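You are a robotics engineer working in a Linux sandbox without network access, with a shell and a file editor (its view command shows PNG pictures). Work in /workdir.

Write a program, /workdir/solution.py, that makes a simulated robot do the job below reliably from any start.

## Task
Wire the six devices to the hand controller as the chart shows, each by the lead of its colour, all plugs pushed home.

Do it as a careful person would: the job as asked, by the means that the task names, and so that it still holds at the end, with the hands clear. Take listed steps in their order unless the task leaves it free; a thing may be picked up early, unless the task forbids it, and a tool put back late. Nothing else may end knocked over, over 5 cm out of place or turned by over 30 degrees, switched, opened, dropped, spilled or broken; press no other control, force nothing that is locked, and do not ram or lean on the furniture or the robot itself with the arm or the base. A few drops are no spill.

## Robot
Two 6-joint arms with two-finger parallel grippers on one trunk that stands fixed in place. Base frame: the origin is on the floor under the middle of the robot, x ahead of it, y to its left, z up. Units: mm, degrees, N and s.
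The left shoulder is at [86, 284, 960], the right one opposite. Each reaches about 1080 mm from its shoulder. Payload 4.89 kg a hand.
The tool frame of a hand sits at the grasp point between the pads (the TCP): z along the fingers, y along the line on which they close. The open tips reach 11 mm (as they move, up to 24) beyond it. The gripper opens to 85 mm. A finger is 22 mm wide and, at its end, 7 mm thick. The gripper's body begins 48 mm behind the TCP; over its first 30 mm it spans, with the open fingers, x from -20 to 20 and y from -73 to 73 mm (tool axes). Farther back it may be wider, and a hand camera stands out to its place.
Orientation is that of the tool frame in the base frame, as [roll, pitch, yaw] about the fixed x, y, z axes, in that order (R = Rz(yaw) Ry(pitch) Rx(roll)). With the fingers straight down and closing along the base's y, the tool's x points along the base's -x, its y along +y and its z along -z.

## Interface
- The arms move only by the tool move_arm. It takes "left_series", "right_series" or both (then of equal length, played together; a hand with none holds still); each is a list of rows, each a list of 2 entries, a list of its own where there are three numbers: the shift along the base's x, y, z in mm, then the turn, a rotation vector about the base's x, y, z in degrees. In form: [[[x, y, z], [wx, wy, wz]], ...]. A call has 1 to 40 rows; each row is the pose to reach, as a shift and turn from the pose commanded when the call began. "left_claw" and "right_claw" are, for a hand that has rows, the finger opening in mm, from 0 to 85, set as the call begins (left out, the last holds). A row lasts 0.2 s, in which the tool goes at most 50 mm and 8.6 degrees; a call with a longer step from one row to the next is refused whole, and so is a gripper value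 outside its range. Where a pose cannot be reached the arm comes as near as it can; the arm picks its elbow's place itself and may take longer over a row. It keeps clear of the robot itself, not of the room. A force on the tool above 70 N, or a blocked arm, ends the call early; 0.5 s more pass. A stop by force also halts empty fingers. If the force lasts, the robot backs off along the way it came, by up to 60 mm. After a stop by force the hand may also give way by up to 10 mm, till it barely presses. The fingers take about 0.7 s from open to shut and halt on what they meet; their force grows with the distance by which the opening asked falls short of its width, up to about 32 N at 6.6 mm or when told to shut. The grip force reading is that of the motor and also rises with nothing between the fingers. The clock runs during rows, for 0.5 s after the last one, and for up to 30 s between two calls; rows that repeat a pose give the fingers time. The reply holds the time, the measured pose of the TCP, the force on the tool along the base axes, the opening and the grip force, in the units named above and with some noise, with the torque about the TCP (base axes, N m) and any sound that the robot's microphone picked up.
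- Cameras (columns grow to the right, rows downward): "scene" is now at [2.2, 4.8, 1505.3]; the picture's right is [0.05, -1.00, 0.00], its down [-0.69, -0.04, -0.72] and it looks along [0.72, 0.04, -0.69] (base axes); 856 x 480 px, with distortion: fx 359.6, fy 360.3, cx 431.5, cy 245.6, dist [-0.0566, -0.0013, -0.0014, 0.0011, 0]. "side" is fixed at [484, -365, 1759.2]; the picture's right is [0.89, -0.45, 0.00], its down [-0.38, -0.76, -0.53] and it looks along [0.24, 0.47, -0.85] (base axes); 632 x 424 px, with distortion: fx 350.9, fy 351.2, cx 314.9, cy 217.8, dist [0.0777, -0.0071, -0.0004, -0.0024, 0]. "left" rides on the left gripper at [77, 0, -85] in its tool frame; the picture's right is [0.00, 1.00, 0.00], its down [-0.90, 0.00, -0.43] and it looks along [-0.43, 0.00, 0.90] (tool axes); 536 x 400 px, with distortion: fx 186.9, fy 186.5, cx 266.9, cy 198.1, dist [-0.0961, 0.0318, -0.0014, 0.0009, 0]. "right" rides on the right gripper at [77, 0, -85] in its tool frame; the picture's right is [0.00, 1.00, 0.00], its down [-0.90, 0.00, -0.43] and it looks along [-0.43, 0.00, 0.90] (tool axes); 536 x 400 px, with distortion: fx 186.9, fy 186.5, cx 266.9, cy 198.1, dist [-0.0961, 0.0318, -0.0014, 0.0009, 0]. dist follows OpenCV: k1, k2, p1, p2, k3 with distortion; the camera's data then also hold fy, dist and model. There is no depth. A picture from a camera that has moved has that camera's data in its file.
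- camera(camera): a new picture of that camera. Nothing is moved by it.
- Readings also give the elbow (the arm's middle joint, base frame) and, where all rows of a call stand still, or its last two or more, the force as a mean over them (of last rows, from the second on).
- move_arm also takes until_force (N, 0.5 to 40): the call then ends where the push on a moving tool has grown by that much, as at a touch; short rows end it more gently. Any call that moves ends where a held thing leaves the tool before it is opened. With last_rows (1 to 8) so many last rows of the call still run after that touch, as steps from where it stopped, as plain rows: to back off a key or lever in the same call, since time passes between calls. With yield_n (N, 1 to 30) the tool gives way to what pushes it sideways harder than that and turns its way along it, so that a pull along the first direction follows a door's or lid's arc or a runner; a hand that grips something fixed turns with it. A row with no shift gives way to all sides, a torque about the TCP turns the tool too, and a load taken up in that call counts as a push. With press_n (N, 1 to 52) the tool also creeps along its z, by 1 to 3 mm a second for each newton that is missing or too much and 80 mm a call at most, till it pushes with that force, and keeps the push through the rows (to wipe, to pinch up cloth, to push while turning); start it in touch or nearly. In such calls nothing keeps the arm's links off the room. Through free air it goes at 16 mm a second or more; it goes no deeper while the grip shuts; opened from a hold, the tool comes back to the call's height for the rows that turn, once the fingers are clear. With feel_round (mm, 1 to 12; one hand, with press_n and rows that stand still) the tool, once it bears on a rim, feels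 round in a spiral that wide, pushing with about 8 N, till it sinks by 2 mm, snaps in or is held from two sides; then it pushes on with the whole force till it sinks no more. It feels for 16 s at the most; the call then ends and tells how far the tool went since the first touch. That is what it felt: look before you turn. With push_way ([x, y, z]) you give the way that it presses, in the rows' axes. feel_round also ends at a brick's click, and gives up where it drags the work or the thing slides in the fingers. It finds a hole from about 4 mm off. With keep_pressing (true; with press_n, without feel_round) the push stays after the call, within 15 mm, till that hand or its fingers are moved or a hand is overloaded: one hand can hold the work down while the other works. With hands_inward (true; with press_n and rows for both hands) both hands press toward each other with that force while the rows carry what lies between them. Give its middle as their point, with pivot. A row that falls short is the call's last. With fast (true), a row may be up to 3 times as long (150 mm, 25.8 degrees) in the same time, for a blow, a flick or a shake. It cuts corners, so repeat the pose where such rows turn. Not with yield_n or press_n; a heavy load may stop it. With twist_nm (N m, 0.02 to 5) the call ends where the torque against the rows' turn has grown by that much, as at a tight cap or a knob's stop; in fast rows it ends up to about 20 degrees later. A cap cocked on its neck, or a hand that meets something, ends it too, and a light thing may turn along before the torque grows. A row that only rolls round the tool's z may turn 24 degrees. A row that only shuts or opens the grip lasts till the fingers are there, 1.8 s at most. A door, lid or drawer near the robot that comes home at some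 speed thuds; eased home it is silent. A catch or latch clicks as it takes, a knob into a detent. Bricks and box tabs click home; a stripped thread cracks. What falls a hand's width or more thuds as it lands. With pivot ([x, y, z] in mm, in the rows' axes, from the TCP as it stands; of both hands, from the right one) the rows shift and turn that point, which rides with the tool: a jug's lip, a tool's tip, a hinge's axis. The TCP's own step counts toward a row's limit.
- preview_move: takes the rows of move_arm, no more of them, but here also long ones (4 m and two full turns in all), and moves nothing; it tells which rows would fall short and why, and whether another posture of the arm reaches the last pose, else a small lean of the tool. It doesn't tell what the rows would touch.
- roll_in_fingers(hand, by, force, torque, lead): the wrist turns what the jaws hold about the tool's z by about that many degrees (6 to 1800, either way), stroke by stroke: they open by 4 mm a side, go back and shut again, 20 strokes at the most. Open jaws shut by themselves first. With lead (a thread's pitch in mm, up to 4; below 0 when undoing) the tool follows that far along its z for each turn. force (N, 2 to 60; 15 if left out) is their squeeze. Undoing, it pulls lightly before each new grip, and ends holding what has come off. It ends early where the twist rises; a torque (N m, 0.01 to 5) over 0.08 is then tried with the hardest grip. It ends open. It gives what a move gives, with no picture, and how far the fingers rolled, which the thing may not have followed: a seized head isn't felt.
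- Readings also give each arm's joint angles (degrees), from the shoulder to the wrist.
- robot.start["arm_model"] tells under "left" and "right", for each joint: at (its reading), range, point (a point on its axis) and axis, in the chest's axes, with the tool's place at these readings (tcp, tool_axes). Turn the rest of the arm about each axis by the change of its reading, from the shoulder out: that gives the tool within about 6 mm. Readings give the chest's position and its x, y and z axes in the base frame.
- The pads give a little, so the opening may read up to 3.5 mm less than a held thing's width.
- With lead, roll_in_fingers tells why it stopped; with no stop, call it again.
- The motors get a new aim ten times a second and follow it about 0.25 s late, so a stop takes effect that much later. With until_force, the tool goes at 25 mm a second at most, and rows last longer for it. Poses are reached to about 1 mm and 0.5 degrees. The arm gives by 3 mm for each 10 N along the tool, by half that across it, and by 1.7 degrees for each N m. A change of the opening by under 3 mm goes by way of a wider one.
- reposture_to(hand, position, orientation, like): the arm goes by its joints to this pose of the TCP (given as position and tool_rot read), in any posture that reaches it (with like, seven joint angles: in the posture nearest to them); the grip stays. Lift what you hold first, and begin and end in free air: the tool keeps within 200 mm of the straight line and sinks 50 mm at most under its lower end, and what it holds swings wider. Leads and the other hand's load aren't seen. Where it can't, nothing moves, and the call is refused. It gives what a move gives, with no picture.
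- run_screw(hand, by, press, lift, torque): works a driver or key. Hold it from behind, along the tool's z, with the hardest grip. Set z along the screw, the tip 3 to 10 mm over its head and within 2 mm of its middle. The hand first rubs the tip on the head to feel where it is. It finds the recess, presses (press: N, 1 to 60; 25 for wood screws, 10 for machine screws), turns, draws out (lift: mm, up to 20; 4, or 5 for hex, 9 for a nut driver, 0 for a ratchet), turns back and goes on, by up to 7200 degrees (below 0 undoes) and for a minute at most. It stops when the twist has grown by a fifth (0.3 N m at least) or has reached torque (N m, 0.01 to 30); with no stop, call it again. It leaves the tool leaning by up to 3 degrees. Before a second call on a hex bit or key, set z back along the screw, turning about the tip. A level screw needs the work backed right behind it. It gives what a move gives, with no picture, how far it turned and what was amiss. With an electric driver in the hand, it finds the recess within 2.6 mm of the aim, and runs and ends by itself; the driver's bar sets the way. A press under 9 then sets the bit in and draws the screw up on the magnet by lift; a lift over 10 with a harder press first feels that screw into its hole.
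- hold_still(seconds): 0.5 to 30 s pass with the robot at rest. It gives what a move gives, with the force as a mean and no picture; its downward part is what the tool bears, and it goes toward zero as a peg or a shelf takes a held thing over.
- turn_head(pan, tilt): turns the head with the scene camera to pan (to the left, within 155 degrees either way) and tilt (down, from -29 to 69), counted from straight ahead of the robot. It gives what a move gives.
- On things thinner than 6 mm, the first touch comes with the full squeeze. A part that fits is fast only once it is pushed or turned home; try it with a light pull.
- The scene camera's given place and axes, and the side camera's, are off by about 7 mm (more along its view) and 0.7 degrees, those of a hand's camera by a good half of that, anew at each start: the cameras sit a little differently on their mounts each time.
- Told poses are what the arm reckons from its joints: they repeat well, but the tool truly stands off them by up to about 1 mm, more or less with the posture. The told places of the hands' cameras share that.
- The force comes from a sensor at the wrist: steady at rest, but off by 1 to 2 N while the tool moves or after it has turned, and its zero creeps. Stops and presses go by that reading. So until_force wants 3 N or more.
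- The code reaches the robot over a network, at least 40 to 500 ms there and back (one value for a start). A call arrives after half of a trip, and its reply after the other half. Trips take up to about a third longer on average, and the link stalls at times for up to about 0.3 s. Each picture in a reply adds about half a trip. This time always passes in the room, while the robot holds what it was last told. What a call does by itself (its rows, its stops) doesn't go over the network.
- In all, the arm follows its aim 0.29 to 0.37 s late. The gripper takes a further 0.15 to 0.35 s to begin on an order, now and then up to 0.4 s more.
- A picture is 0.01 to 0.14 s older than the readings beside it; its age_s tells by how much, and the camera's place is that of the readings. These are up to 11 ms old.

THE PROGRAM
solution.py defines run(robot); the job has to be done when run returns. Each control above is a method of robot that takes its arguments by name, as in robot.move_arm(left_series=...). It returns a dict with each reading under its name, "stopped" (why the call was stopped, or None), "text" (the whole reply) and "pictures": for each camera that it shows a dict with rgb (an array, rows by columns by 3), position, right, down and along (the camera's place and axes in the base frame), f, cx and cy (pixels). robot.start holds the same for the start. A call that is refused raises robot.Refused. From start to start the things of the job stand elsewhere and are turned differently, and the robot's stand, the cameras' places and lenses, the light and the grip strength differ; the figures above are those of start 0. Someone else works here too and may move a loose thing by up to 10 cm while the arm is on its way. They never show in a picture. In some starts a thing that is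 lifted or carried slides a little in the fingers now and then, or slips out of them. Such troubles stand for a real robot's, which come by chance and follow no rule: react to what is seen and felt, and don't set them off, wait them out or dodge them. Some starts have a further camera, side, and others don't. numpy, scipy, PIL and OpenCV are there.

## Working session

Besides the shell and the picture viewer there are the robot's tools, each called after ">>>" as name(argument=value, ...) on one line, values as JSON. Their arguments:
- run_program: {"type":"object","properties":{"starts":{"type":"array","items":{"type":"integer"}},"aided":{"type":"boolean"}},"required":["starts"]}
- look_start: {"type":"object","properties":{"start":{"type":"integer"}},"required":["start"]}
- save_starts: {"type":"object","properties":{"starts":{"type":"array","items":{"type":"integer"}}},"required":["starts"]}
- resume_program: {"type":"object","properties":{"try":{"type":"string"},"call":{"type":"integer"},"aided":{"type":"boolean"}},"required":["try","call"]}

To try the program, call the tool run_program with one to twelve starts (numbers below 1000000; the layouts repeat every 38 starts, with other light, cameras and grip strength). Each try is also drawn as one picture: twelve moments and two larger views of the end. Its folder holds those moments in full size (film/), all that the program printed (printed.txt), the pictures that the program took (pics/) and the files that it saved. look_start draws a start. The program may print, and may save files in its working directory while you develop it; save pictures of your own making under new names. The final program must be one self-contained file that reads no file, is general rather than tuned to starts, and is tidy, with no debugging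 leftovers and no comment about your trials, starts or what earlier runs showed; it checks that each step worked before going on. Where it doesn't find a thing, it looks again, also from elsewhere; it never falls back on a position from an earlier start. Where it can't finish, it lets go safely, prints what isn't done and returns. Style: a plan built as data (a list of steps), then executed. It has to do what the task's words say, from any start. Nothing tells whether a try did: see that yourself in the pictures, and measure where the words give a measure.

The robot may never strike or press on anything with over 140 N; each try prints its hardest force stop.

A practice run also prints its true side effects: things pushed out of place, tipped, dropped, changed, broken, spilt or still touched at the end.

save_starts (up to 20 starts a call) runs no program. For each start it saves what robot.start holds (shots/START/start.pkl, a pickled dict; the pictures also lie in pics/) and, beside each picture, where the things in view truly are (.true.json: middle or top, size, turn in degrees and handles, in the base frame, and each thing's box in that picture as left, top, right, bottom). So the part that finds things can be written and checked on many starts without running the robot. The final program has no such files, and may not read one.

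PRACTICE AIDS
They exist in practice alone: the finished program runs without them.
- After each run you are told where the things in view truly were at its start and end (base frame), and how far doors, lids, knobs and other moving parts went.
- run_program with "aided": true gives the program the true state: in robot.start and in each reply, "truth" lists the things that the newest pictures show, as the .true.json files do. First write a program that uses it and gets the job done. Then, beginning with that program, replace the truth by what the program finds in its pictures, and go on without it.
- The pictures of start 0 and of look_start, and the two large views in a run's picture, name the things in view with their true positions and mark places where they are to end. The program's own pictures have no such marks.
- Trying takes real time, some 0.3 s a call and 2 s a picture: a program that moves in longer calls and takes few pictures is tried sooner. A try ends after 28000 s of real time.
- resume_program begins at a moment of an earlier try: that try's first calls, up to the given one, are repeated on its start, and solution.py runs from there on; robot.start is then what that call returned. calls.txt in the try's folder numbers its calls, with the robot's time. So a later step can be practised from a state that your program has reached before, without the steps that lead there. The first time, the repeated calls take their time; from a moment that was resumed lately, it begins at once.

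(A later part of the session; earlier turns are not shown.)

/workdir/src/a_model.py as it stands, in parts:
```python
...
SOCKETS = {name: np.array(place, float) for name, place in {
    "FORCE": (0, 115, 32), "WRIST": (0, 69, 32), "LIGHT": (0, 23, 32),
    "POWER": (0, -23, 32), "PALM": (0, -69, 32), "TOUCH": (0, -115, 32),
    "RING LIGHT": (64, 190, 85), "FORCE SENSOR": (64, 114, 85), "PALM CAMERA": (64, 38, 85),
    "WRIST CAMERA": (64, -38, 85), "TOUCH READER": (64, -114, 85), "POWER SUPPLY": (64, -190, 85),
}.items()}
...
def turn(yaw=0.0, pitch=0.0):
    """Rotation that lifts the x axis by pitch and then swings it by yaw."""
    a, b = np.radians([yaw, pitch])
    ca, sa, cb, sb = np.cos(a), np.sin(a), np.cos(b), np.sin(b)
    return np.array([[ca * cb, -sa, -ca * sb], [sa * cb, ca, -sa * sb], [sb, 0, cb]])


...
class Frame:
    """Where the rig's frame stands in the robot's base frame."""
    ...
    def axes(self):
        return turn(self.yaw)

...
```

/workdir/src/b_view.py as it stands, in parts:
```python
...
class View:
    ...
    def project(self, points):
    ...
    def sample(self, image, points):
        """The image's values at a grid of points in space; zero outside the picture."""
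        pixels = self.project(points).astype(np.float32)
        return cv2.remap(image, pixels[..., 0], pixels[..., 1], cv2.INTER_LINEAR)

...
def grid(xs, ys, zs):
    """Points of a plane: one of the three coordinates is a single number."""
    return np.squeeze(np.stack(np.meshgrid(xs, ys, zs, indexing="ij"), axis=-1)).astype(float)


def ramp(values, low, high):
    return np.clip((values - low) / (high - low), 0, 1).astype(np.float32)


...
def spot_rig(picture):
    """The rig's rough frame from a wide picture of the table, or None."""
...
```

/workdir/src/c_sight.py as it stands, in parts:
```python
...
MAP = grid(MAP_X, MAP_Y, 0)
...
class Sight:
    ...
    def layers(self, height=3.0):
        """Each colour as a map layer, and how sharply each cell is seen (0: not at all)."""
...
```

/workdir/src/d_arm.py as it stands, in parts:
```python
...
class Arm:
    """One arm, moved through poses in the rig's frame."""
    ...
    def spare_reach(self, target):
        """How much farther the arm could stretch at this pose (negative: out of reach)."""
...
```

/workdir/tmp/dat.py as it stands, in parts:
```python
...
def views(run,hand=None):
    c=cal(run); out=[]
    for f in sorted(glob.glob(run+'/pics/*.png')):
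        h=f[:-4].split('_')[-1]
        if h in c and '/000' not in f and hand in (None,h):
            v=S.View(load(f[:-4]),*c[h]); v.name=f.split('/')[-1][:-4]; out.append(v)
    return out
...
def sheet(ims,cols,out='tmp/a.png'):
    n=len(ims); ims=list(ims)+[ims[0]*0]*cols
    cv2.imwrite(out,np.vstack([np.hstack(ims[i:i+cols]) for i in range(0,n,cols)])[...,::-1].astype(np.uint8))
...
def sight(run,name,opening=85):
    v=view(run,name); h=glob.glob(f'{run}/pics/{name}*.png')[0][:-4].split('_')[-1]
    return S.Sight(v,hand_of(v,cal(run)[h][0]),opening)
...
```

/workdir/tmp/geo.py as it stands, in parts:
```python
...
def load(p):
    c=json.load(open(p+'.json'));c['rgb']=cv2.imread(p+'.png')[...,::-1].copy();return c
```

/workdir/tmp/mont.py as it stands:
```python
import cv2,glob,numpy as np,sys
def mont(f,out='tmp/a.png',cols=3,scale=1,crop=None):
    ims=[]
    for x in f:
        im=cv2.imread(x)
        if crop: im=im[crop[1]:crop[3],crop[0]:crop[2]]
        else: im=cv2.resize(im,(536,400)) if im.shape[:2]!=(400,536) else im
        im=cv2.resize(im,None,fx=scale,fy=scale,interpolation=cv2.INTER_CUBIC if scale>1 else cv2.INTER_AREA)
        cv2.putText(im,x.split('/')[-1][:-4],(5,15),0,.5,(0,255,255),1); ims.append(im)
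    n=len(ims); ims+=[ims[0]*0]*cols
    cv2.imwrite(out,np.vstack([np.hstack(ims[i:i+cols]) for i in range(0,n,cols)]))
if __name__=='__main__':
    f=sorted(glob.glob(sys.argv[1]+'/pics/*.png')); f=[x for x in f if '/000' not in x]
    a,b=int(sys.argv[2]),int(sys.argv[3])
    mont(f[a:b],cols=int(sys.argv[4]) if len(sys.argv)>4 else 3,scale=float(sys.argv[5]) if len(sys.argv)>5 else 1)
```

```bash
cd /workdir; ls runs/006_start0/pics runs/005_start0/pics; ls shots/0/pics; cat runs/005_start0/printed.txt | head -80
```

```text
runs/005_start0/pics:
000_left.json
000_left.png
000_right.json
000_right.png
000_scene.json
000_scene.png
000_side.json
000_side.png
005_right.json
005_right.png
007_right.json
007_right.png
009_right.json
009_right.png
012_right.json
012_right.png
016_scene.json
016_scene.png
017_side.json
017_side.png
019_right.json
019_right.png
023_right.json
023_right.png
027_right.json
027_right.png
032_right.json
032_right.png
037_right.json
037_right.png
039_right.json
039_right.png
049_right.json
049_right.png
054_left.json
054_left.png
057_left.json
057_left.png
059_left.json
059_left.png
061_left.json
061_left.png
065_scene.json
065_scene.png
066_side.json
066_side.png
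068_left.json
068_left.png
072_left.json
072_left.png
076_left.json
076_left.png
081_left.json
081_left.png
086_left.json
086_left.png
088_left.json
088_left.png
092_left.json
092_left.png
094_left.json
094_left.png
097_scene.json
097_scene.png
098_side.json
098_side.png

runs/006_start0/pics:
000_left.json
000_left.png
000_right.json
000_right.png
000_scene.json
000_scene.png
000_side.json
000_side.png
003_scene.json
003_scene.png
005_left.json
005_left.png
008_left.json
008_left.png
010_left.json
010_left.png
012_left.json
012_left.png
015_left.json
015_left.png
017_left.json
017_left.png
020_left.json
020_left.png
022_left.json
022_left.png
025_left.json
025_left.png
027_left.json
027_left.png
030_left.json
030_left.png
034_right.json
034_right.png
036_right.json
036_right.png
038_right.json
038_right.png
041_right.json
041_right.png
043_right.json
043_right.png
046_right.json
046_right.png
048_right.json
048_right.png
051_right.json
051_right.png
053_right.json
053_right.png
056_right.json
056_right.png
058_right.json
058_right.png
000_left.json
000_left.png
000_left.true.json
000_right.json
000_right.png
000_right.true.json
000_scene.json
000_scene.png
000_scene.true.json
000_side.json
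000_side.png
000_side.true.json
 l [ 600.  500. 1000.] err [-0.8  0.3  0.3] F [0.1, -0.5, 0.5] w 85.1 0.0 None 1.6 []
 r [ 886.4 -214.9  886.8] err [-0.4  0.2  0.2] F [-0.7, -1.3, 0.8] w 31.8 0.0 None 5.0 []
 r [ 886.4 -214.9  786.8] err [ 0.3  0.4 -0.8] F [-0.7, -1.4, 0.6] w 31.8 0.1 None 6.7 []
 r [ 886.4 -214.9  766.8] err [0.4 0.3 0.2] F [-0.7, -1.6, 0.2] w 31.8 0.1 None 8.9 []
 r [ 886.4 -214.9  766.8] err [0.4 0.4 0.7] F [-1.0, -1.3, 1.6] w 11.8 31.4 None 11.3 []
 r [ 886.4 -214.9  796.8] err [ 0.3  0.1 -0.4] F [-0.9, -1.1, 0.2] w 11.8 32.2 None 12.8 []
 r [ 740. -200.  800.] err [0.2 0.3 0.3] F [-0.8, -1.2, 0.4] w 11.8 31.3 None 15.1 []
 r [711.6 170.5 814.7] err [-0.2 -0.2 -0.4] F [-1.3, -1.7, 0.3] w 11.8 31.7 None 18.7 []
 r [748.6 170.5 794.7] err [-0.1 -0.7  0.3] F [-1.0, -1.9, 0.7] w 11.8 31.5 None 21.3 []
 r [751.6 170.5 794.7] err [-0.1 -0.3  0.3] F [-1.6, -2.0, 0.0] w 11.8 31.4 None 23.3 []
ins r [753.6 170.5 794.7] err [-1.7 -0.1  0.4] F [-6.1, -2.8, 1.0] w 11.8 32.3 None 24.7 []
ins r [755.6 170.5 794.7] err [-1.5  1.8 -0.7] F [-3.9, 1.8, -0.8] w 11.8 31.8 None 26.4 []
ins r [757.6 170.5 794.7] err [-2.2  2.1 -0.9] F [-4.7, 1.3, -0.3] w 11.8 31.7 None 27.9 []
ins r [759.6 170.5 794.7] err [-1.5  2.  -0.8] F [-3.9, 1.4, -0.6] w 11.8 32.1 None 29.3 []
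ins r [761.6 170.5 794.7] err [-2.3  2.1 -0.9] F [-6.6, 1.2, -0.9] w 11.8 31.8 None 31.1 []
ins r [763.6 170.5 794.7] err [-3.5  2.2 -0.8] F [-8.9, 0.4, -0.1] w 11.8 31.5 None 32.5 []
ins r [765.6 170.5 794.7] err [-4.4  2.2 -0.8] F [-11.9, -0.8, 0.5] w 11.8 31.8 None 33.9 []
ins r [767.6 170.5 794.7] err [-3.7  2.4 -0.7] F [-10.5, -0.3, -0.7] w 11.8 31.8 None 35.6 []
ins r [769.6 170.5 794.7] err [-4.3  2.1 -0.9] F [-12.7, 1.3, -0.7] w 11.8 31.9 None 37.1 ['heard: snap']
ins r [771.6 170.5 794.7] err [-6.2  2.3 -0.8] F [-17.0, -2.0, 1.1] w 11.8 32.0 None 38.6 []
ins r [773.6 170.5 794.7] err [-8.1  2.3 -0.7] F [-22.0, -1.9, 1.6] w 11.8 32.0 None 40.4 []
pull r [772.1 170.5 794.7] err [-6.6  2.3 -0.8] F [-19.7, -0.8, 1.1] w 11.8 31.4 None 42.2 []
pull r [770.6 170.5 794.7] err [-5.2  2.2 -0.9] F [-14.1, 0.7, -0.1] w 11.8 31.8 None 43.7 []
pull r [769.1 170.5 794.7] err [-3.7  2.3 -0.9] F [-11.7, -0.3, -0.5] w 11.8 31.8 None 45.1 []
pull r [767.6 170.5 794.7] err [-2.3  2.2 -1.1] F [-5.5, 1.4, -1.3] w 11.8 32.1 None 46.5 []
push r [773.6 170.5 794.7] err [-8.1  2.3 -0.8] F [-22.3, -1.4, 1.8] w 11.8 32.0 None 47.9 []
 r [773.6 170.5 794.7] err [-8.2  2.4 -0.8] F [-1.1, -1.2, 0.4] w 30.0 0.1 None 50.4 []
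 r [753.6 170.5 834.7] err [ 0.  -0.6  0.1] F [-1.5, -1.8, 0.8] w 30.0 0.0 None 51.8 []
 r [ 600. -300. 1000.] err [ 0.1  0.1 -0.3] F [0.0, 1.0, 0.2] w 30.0 0.1 None 56.1 []
 l [748.  509.7 886.8] err [-0.6 -0.   0.2] F [0.5, 0.7, -0.2] w 31.8 0.1 None 58.1 []
 l [748.  509.7 786.8] err [-0.2 -0.  -0.1] F [0.9, 0.6, -0.3] w 31.8 0.1 None 59.7 []
 l [748.  509.7 766.8] err [-0.1  0.3 -0. ] F [0.5, 0.3, 0.2] w 31.8 0.0 None 61.9 []
 l [748.  509.7 766.8] err [-0.1  0.3  0.1] F [0.5, 0.0, 0.5] w 11.8 31.8 None 64.4 []
 l [748.  509.7 796.8] err [-0.5  0.3  0.5] F [0.8, 0.5, -0.8] w 11.8 31.8 None 66.0 []
 l [740. 400. 860.] err [-0.6 -0.1 -0.1] F [0.5, 0.7, -0.3] w 11.8 31.6 None 68.2 []
 l [775.2  33.2 867.3] err [-0.2  0.3  0.5] F [1.0, 0.9, -0.5] w 11.8 31.6 None 71.8 []
 l [812.2  33.2 847.3] err [-0.2  0.2  0.3] F [0.5, 0.8, -0.1] w 11.8 32.5 None 74.3 []
 l [815.2  33.2 847.3] err [-0.1  0.5  0.2] F [0.9, 0.3, -0.5] w 11.8 32.2 None 76.4 []
ins l [817.2  33.2 847.3] err [-0.7  1.2 -0.4] F [-1.7, 1.5, -0.6] w 11.8 31.8 None 77.8 []
ins l [819.2  33.2 847.3] err [-0.4  1.6 -0.7] F [-2.3, 4.4, -1.5] w 11.8 31.7 None 79.6 []
ins l [821.2  33.2 847.3] err [-1.3  1.6 -0.9] F [-3.8, 4.9, -1.1] w 11.8 32.0 None 81.1 []
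ins l [823.2  33.2 847.3] err [-0.8  1.6 -0.9] F [-2.6, 4.7, -1.7] w 11.8 31.3 None 82.5 []
ins l [825.2  33.2 847.3] err [-1.7  1.7 -0.6] F [-6.0, 5.0, -1.0] w 11.8 31.6 None 84.3 []
ins l [827.2  33.2 847.3] err [-2.9  1.6 -0.8] F [-8.1, 5.5, -1.4] w 11.8 32.1 None 85.7 []
ins l [829.2  33.2 847.3] err [-3.8  1.7 -0.5] F [-11.2, 5.8, -0.8] w 11.8 31.6 None 87.2 []
ins l [831.2  33.2 847.3] err [-2.2  1.6 -0.8] F [-8.8, 5.1, -0.5] w 11.8 31.7 None 89.0 ['heard: snap']
ins l [833.2  33.2 847.3] err [-3.8  1.6 -0.8] F [-12.7, 6.1, 0.4] w 11.8 31.6 None 90.4 []
ins l [835.2  33.2 847.3] err [-5.7  1.6 -0.6] F [-20.1, 6.7, 1.3] w 11.8 32.0 None 91.9 []
ins l [837.2  33.2 847.3] err [-7.7  1.8 -0.3] F [-26.3, 8.0, 2.0] w 11.8 31.6 None 93.7 []
 l [837.2  33.2 847.3] err [-7.8  1.9 -0.4] F [0.4, 0.2, 0.0] w 30.0 0.0 None 96.8 []
 l [817.2  33.2 887.3] err [-0.3  0.2 -0.3] F [1.2, 0.3, -0.1] w 30.0 0.0 None 98.2 []
 l [700. 100. 950.] err [-0.1  0.3  0.3] F [1.0, 0.3, -0.2] w 85.1 0.0 None 100.3 []
 l [ 600.  500. 1000.] err [-0.2  0.3  0. ] F [-0.3, -0.9, -0.1] w 85.1 0.1 None 103.9 []
```

View /workdir/start0/pics/000_scene.png

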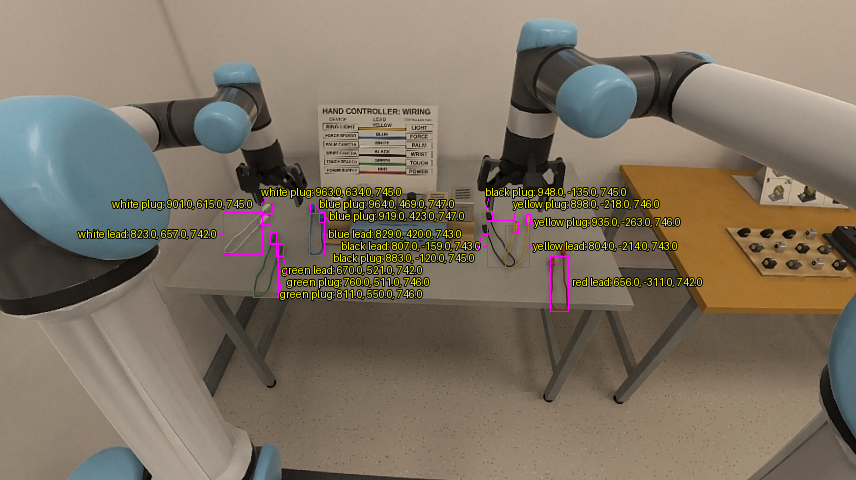

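View /workdir/tmp/m0.png

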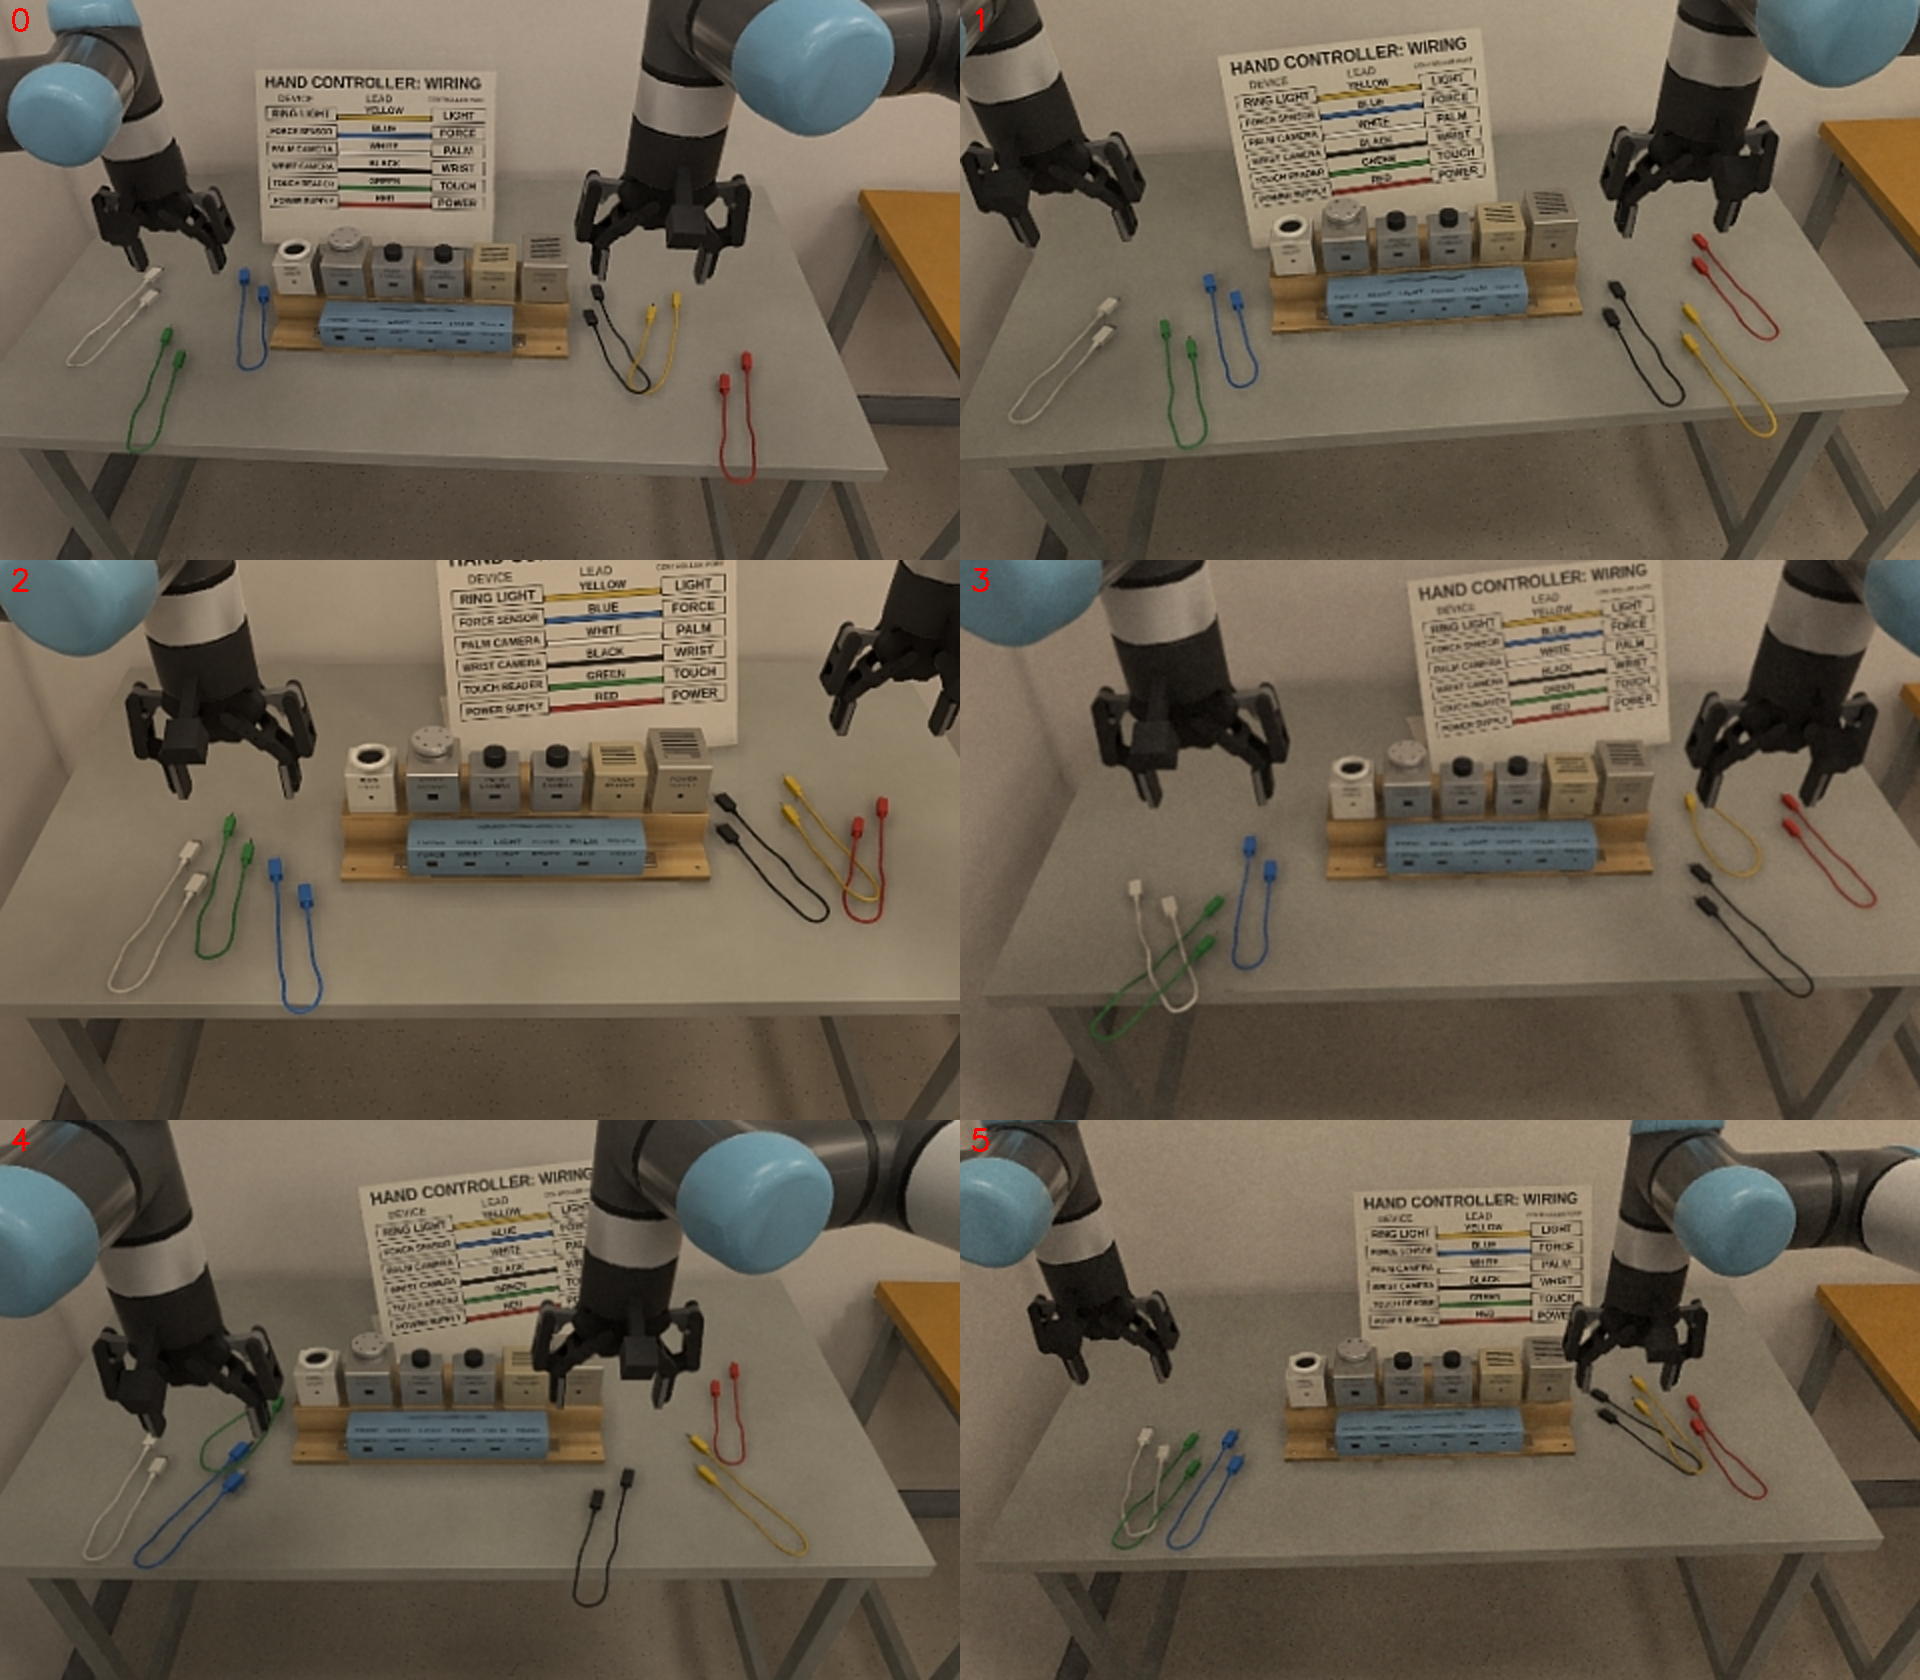

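```bash
cd /workdir; python -c "
import sys; sys.path.insert(0,'tmp')
from mont import mont
r='runs/005_start0/pics/'
mont([r+x+'.png' for x in ['009_right','012_right','019_right','023_right','027_right','039_right','049_right','092_left','094_left']],cols=3)
import cv2
a=cv2.imread(r+'097_scene.png')[130:330,200:620]; b=cv2.imread(r+'098_side.png')
cv2.imwrite('tmp/b.png',cv2.resize(a,None,fx=3.5,fy=3.5,interpolation=cv2.INTER_CUBIC))
"
```

```text
(no output)
```

View /workdir/tmp/a.png

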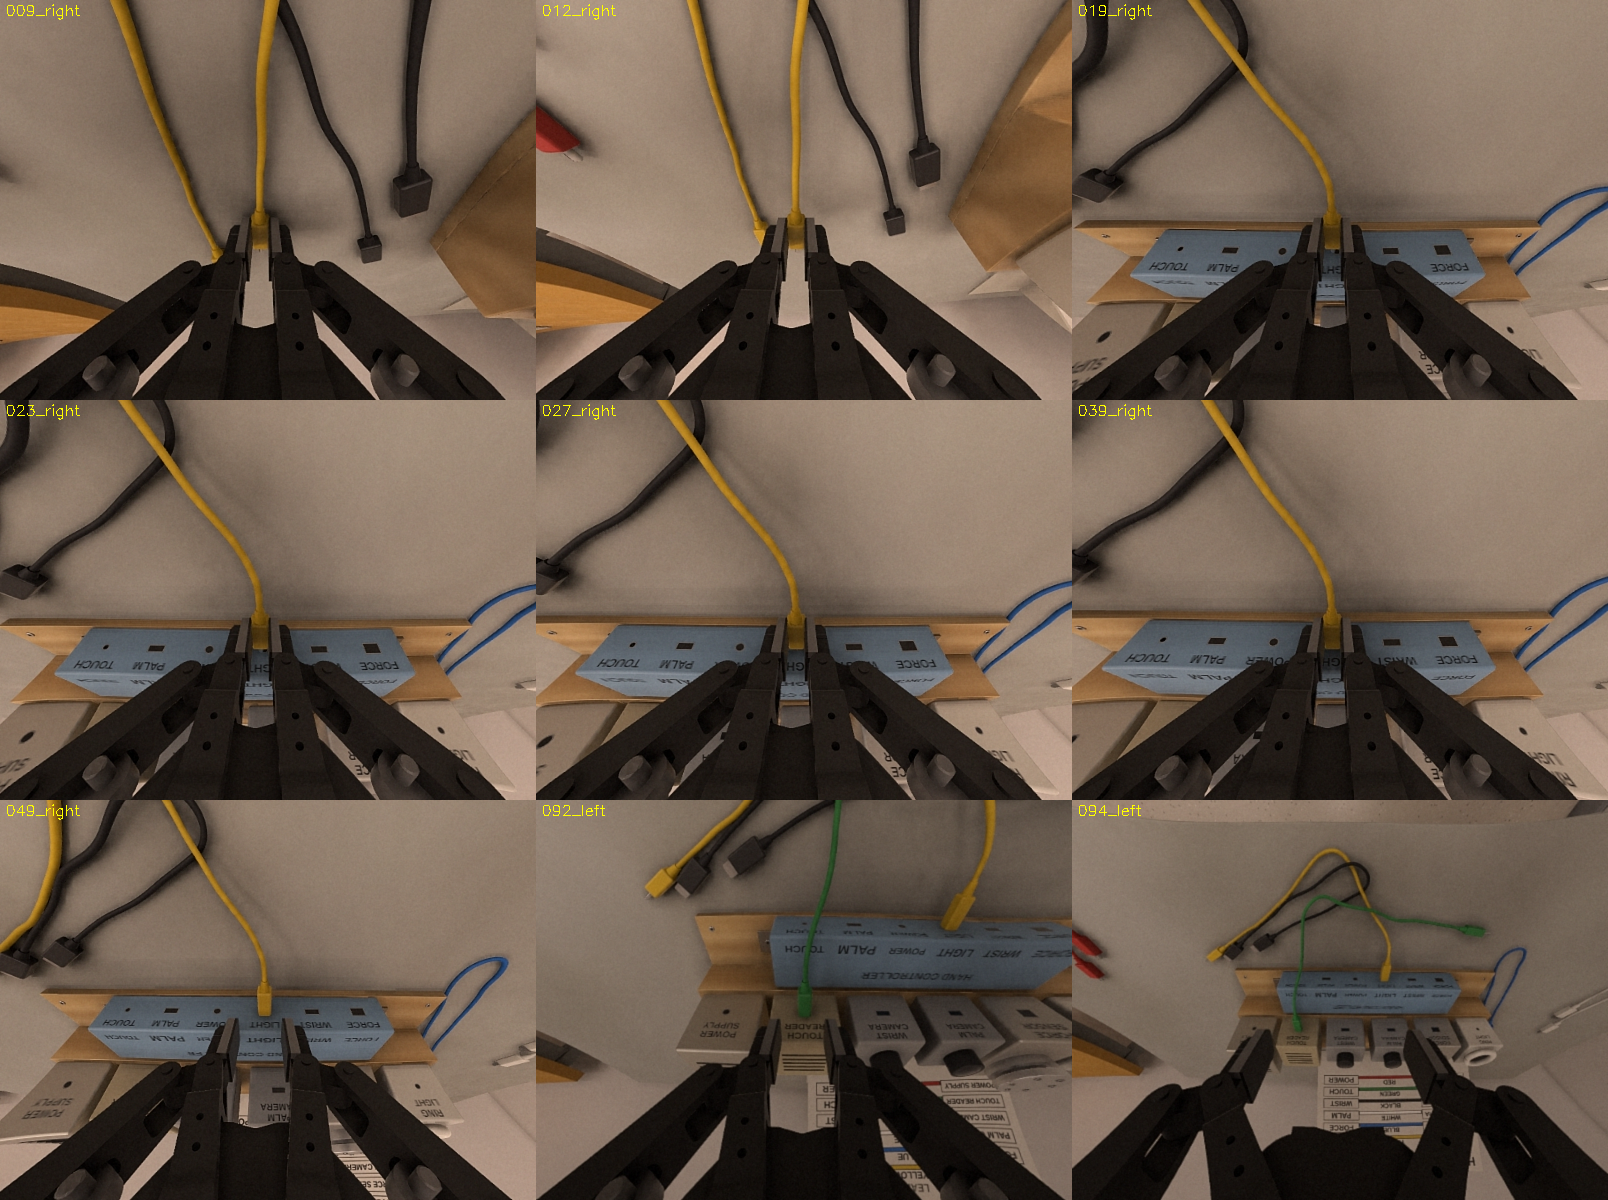

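View /workdir/tmp/b.png

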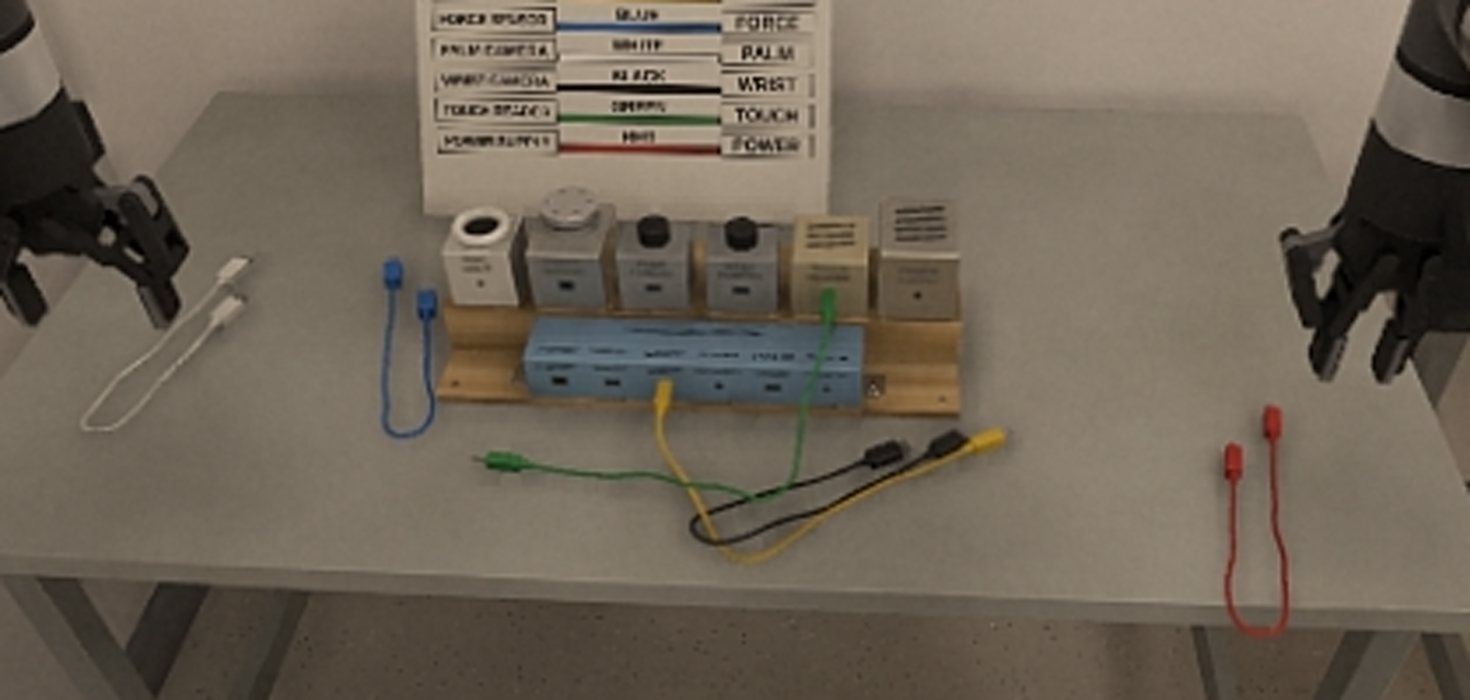

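```bash
cd /workdir; cat > tmp/reach.py <<'E'
import sys; sys.path.insert(0,'tmp')
from dat import *
import os
from scipy.spatial.transform import Rotation as R
class Rb: pass
if not os.path.exists('tmp/frames.pkl'):
    F={}
    for s in range(38):
        st=pickle.load(open(f'shots/{s}/start.pkl','rb')); f=S.spot_rig(st['pictures']['scene']); F[s]=(f.origin,f.yaw)
    pickle.dump(F,open('tmp/frames.pkl','wb'))
F=pickle.load(open('tmp/frames.pkl','rb'))
st=pickle.load(open(f'shots/0/start.pkl','rb'))
print(st['arm_model']['left']['range'], st['arm_model']['left']['at'])
class P:
    def __init__(s,tip,yaw,lean,roll=0):
        s.axes=S.turn(yaw)@R.from_euler('x',roll,degrees=True).as_matrix()@S.turn(0,lean)@S.FINGERS_DOWN; s.tcp=np.array(tip)-23.5*s.axes[:,2]
rows=[]
for s in range(38):
    rb=Rb(); rb.start=pickle.load(open(f'shots/{s}/start.pkl','rb')); f=S.Frame(*F[s])
    A={h:S.Arm(rb,h,f) for h in S.SIDE}
    def sp(h,n,lean,roll=0): return round(A[h].spare_reach(P(S.SOCKETS[n]+(-8,0,0),0,lean,roll)))
    rows.append((round(f.origin[0]),round(f.origin[1]),s,
      [sp('left','TOUCH READER',l) for l in (20,30)]+[sp('left','TOUCH READER',25,-25)],[sp('left','TOUCH',l) for l in (20,30)],[sp('left','PALM',20),sp('left','PALM CAMERA',20)],
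      [sp('right','RING LIGHT',l) for l in (20,30)]+[sp('right','RING LIGHT',25,25)],[sp('right','WRIST',20),sp('right','WRIST CAMERA',20)],
      round(A['left'].spare_reach(P((-70,-260,5),-70,20))),round(A['left'].spare_reach(P((-70,-260,5),0,30))),round(A['right'].spare_reach(P((-70,180,5),80,20)))))
for r in sorted(rows): print(*r)
E
python tmp/reach.py
```

```text
[[-170.0, 170.0], [-95.0, 112.0], [0.0, 0.0], [2.0, 164.0], [-66.0, 273.0], [-170.0, 170.0], [-175.0, 175.0]] [-10.67, 14.89, 0.0, 93.09, 107.98, 89.99, -10.7]
767 -91 26 [1, 29, 75] [51, 76] [83, 96] [67, 97, 137] [196, 186] 9 1 176
768 -8 9 [53, 83, 124] [106, 133] [136, 140] [16, 44, 89] [147, 148] 67 65 126
774 -88 11 [-3, 26, 72] [47, 73] [80, 92] [61, 91, 130] [188, 178] 5 -2 169
779 -53 19 [18, 47, 90] [69, 95] [100, 108] [35, 65, 106] [165, 159] 29 25 144
783 -11 35 [39, 69, 110] [92, 118] [122, 126] [8, 37, 80] [138, 136] 53 51 117
783 -1 6 [48, 78, 117] [102, 129] [131, 130] [-3, 25, 71] [129, 132] 65 67 108
784 -47 17 [17, 46, 89] [69, 95] [100, 106] [27, 57, 99] [157, 152] 29 26 137
785 -64 7 [4, 33, 77] [55, 81] [87, 97] [40, 70, 110] [168, 158] 14 8 148
785 -50 20 [12, 41, 85] [64, 89] [95, 104] [32, 62, 102] [160, 152] 23 18 140
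790 -2 30 [40, 70, 109] [94, 121] [123, 124] [-6, 23, 67] [125, 125] 56 57 104
792 -158 14 [-64, -37, 12] [-16, 8] [18, 37] [87, 119, 152] [209, 186] -60 -71 192
792 -42 25 [13, 43, 85] [66, 92] [96, 102] [19, 49, 90] [148, 142] 26 23 128
792 52 22 [71, 103, 137] [128, 156] [155, 147] [-44, -16, 31] [89, 97] 93 100 67
794 -104 23 [-31, -4, 44] [17, 42] [50, 67] [60, 91, 126] [183, 165] -26 -36 165
795 -55 33 [-1, 27, 73] [49, 75] [81, 93] [31, 61, 99] [157, 144] 7 1 138
795 41 4 [62, 93, 128] [118, 146] [145, 139] [-39, -11, 36] [94, 100] 83 88 72
796 150 0 [119, 153, 179] [179, 209] [202, 180] [-116, -90, -38] [20, 38] 151 167 -4
798 6 8 [38, 68, 107] [92, 119] [121, 121] [-16, 13, 57] [115, 114] 54 56 94
802 -99 18 [-32, -4, 42] [18, 43] [50, 63] [48, 79, 115] [172, 157] -24 -31 154
802 -98 28 [-28, 1, 44] [24, 49] [55, 63] [41, 71, 110] [168, 157] -17 -20 148
802 -47 1 [3, 33, 74] [55, 82] [86, 91] [14, 44, 85] [143, 136] 16 14 123
805 -61 31 [-7, 22, 63] [45, 72] [75, 80] [17, 47, 87] [146, 139] 6 6 126
808 -57 10 [-8, 21, 63] [44, 70] [74, 80] [14, 45, 84] [142, 134] 4 3 122
809 63 34 [62, 94, 127] [119, 147] [145, 136] [-63, -35, 12] [70, 76] 85 93 48
811 -142 27 [-69, -41, 7] [-20, 4] [13, 30] [65, 97, 128] [186, 162] -64 -73 168
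811 -63 2 [-15, 14, 57] [37, 63] [67, 75] [17, 48, 86] [144, 134] -3 -6 125
815 -106 12 [-47, -18, 27] [4, 29] [35, 48] [40, 72, 106] [164, 147] -38 -44 146
816 -94 3 [-38, -10, 34] [12, 38] [44, 54] [31, 62, 98] [156, 141] -28 -32 137
820 -58 37 [-18, 11, 52] [34, 61] [64, 69] [5, 36, 75] [133, 124] -5 -5 113
834 -105 13 [-62, -33, 12] [-12, 14] [20, 33] [26, 58, 90] [148, 128] -53 -58 130
838 -65 16 [-39, -9, 32] [13, 40] [44, 50] [-2, 29, 65] [123, 109] -26 -27 104
843 -9 5 [-9, 21, 59] [45, 72] [74, 74] [-39, -9, 30] [88, 81] 8 12 68
845 -3 36 [-6, 25, 62] [49, 77] [77, 75] [-46, -16, 24] [83, 77] 13 18 62
848 -18 15 [-17, 13, 51] [37, 64] [65, 65] [-38, -8, 31] [89, 81] 0 4 69
852 14 29 [-4, 27, 63] [51, 78] [79, 76] [-59, -29, 10] [68, 63] 15 20 48
859 -9 24 [-19, 11, 47] [36, 64] [63, 60] [-55, -25, 15] [73, 67] 1 8 53
867 -101 21 [-84, -55, -13] [-32, -6] [-2, 6] [-6, 26, 58] [115, 95] -72 -73 98
867 15 32 [-14, 17, 51] [42, 70] [69, 62] [-75, -45, -5] [53, 49] 8 17 33
```

```bash
cd /workdir; cat > tmp/cross.py <<'E'
import sys; sys.path.insert(0,'tmp')
from dat import *
ims=[]
for s in (0,2,8,14,16,19,28,34):
    run=f'runs/006_start{s}'; vs=views(run)
    L=[v for v in vs if 'left' in v.name][-3:]+[v for v in vs if 'right' in v.name][-3:]
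    best=0; M={c:0 for c in S.CHART}; rgb=0
    for v in L:
        si=sight(run,v.name); lay,sh,hid=si.layers(); sh=sh*~hid
        b=sh>best; best=np.maximum(best,sh)
        for c in M: M[c]=np.where(b,lay[c],M[c]).astype(np.float32)
        rgb=np.where(b[...,None],v.sample(v.rgb,S.MAP+S.Z*3),rgb)
    disc=cv2.getStructuringElement(cv2.MORPH_ELLIPSE,(11,11))
    gap={c:np.clip(cv2.morphologyEx(M[c],cv2.MORPH_CLOSE,disc)-M[c],0,1) for c in M}
    out=[]
    for a in M:
        for b in M:
            v=float((M[a]*S.ramp(gap[b],0.3,0.7)).sum())
            if a!=b and v>1.5: out.append(f'{a}>{b} {v:.0f}')
    print(s,out)
    im=rgb[::-1,::-1][60:440,110:930].astype(np.uint8).copy(); cv2.putText(im,str(s),(5,25),0,1,(255,0,0),2)
    ims.append(np.clip(im*1.3,0,255))
sheet(ims,2)
E
python tmp/cross.py
```

```text
0 ['yellow>black 20', 'black>yellow 2', 'red>black 2']
2 ['yellow>red 3', 'red>yellow 3']
8 ['yellow>red 9', 'blue>black 2', 'red>yellow 4']
14 ['yellow>black 12']
16 ['yellow>black 2', 'yellow>red 11', 'white>black 9', 'black>red 4']
19 []
28 ['yellow>black 6', 'blue>black 10', 'green>black 12']
34 []
```

View /workdir/tmp/a.png

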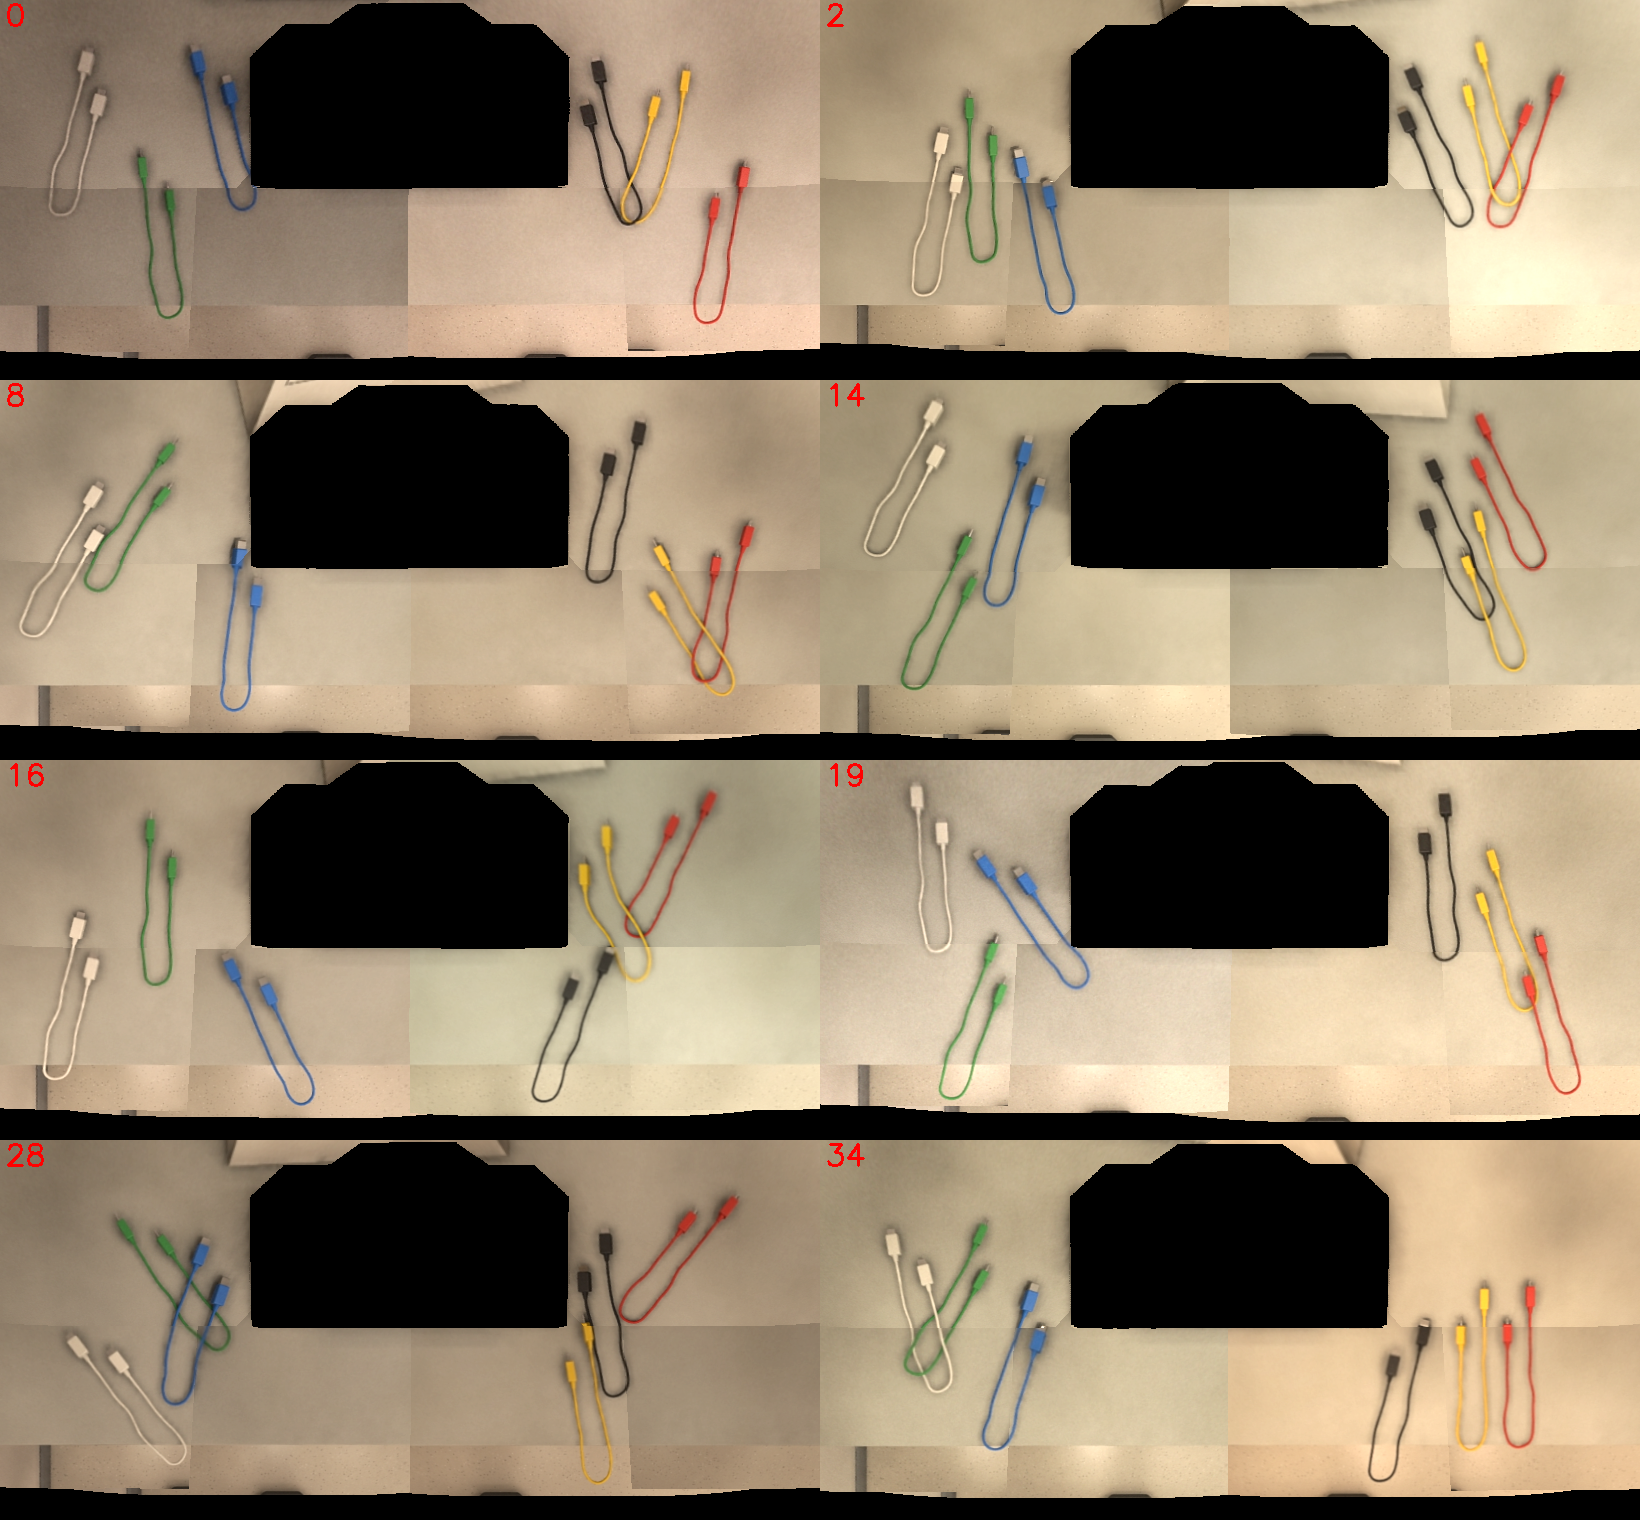

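```bash
cd /workdir; cat > tmp/cross2.py <<'E'
import sys; sys.path.insert(0,'tmp')
from dat import *
ims=[]
for s,px,py in ((0,632,205),(2,1505-820,190),(8,712,655-380),(14,1480-820,590-380),(16,632,925-760),(19,1530-820,995-760),(28,200,1320-1140),(34,930-820,1350-1140)):
    run=f'runs/006_start{s}'; vs=views(run)
    c=S.MAP[::-1,::-1][60+py,110+px]
    L=[v for v in vs if 'left' in v.name][-3:]+[v for v in vs if 'right' in v.name][-3:]
    L=[v for v in L if 0<v.project(c)[1]<250]
    v=min(L,key=lambda v:np.linalg.norm(v.eye-c))
    g=S.grid(c[0]+np.arange(60,-60,-.3),c[1]+np.arange(60,-60,-.3),3)
    uv=v.project(g).astype(np.float32)
    im=cv2.remap(v.rgb,uv[...,0],uv[...,1],cv2.INTER_CUBIC); cv2.putText(im,str(s),(5,25),0,1,(255,0,0),2); ims.append(np.clip(im*1.3,0,255))
sheet(ims,4)
E
python tmp/cross2.py
```

```text
(no output)
```

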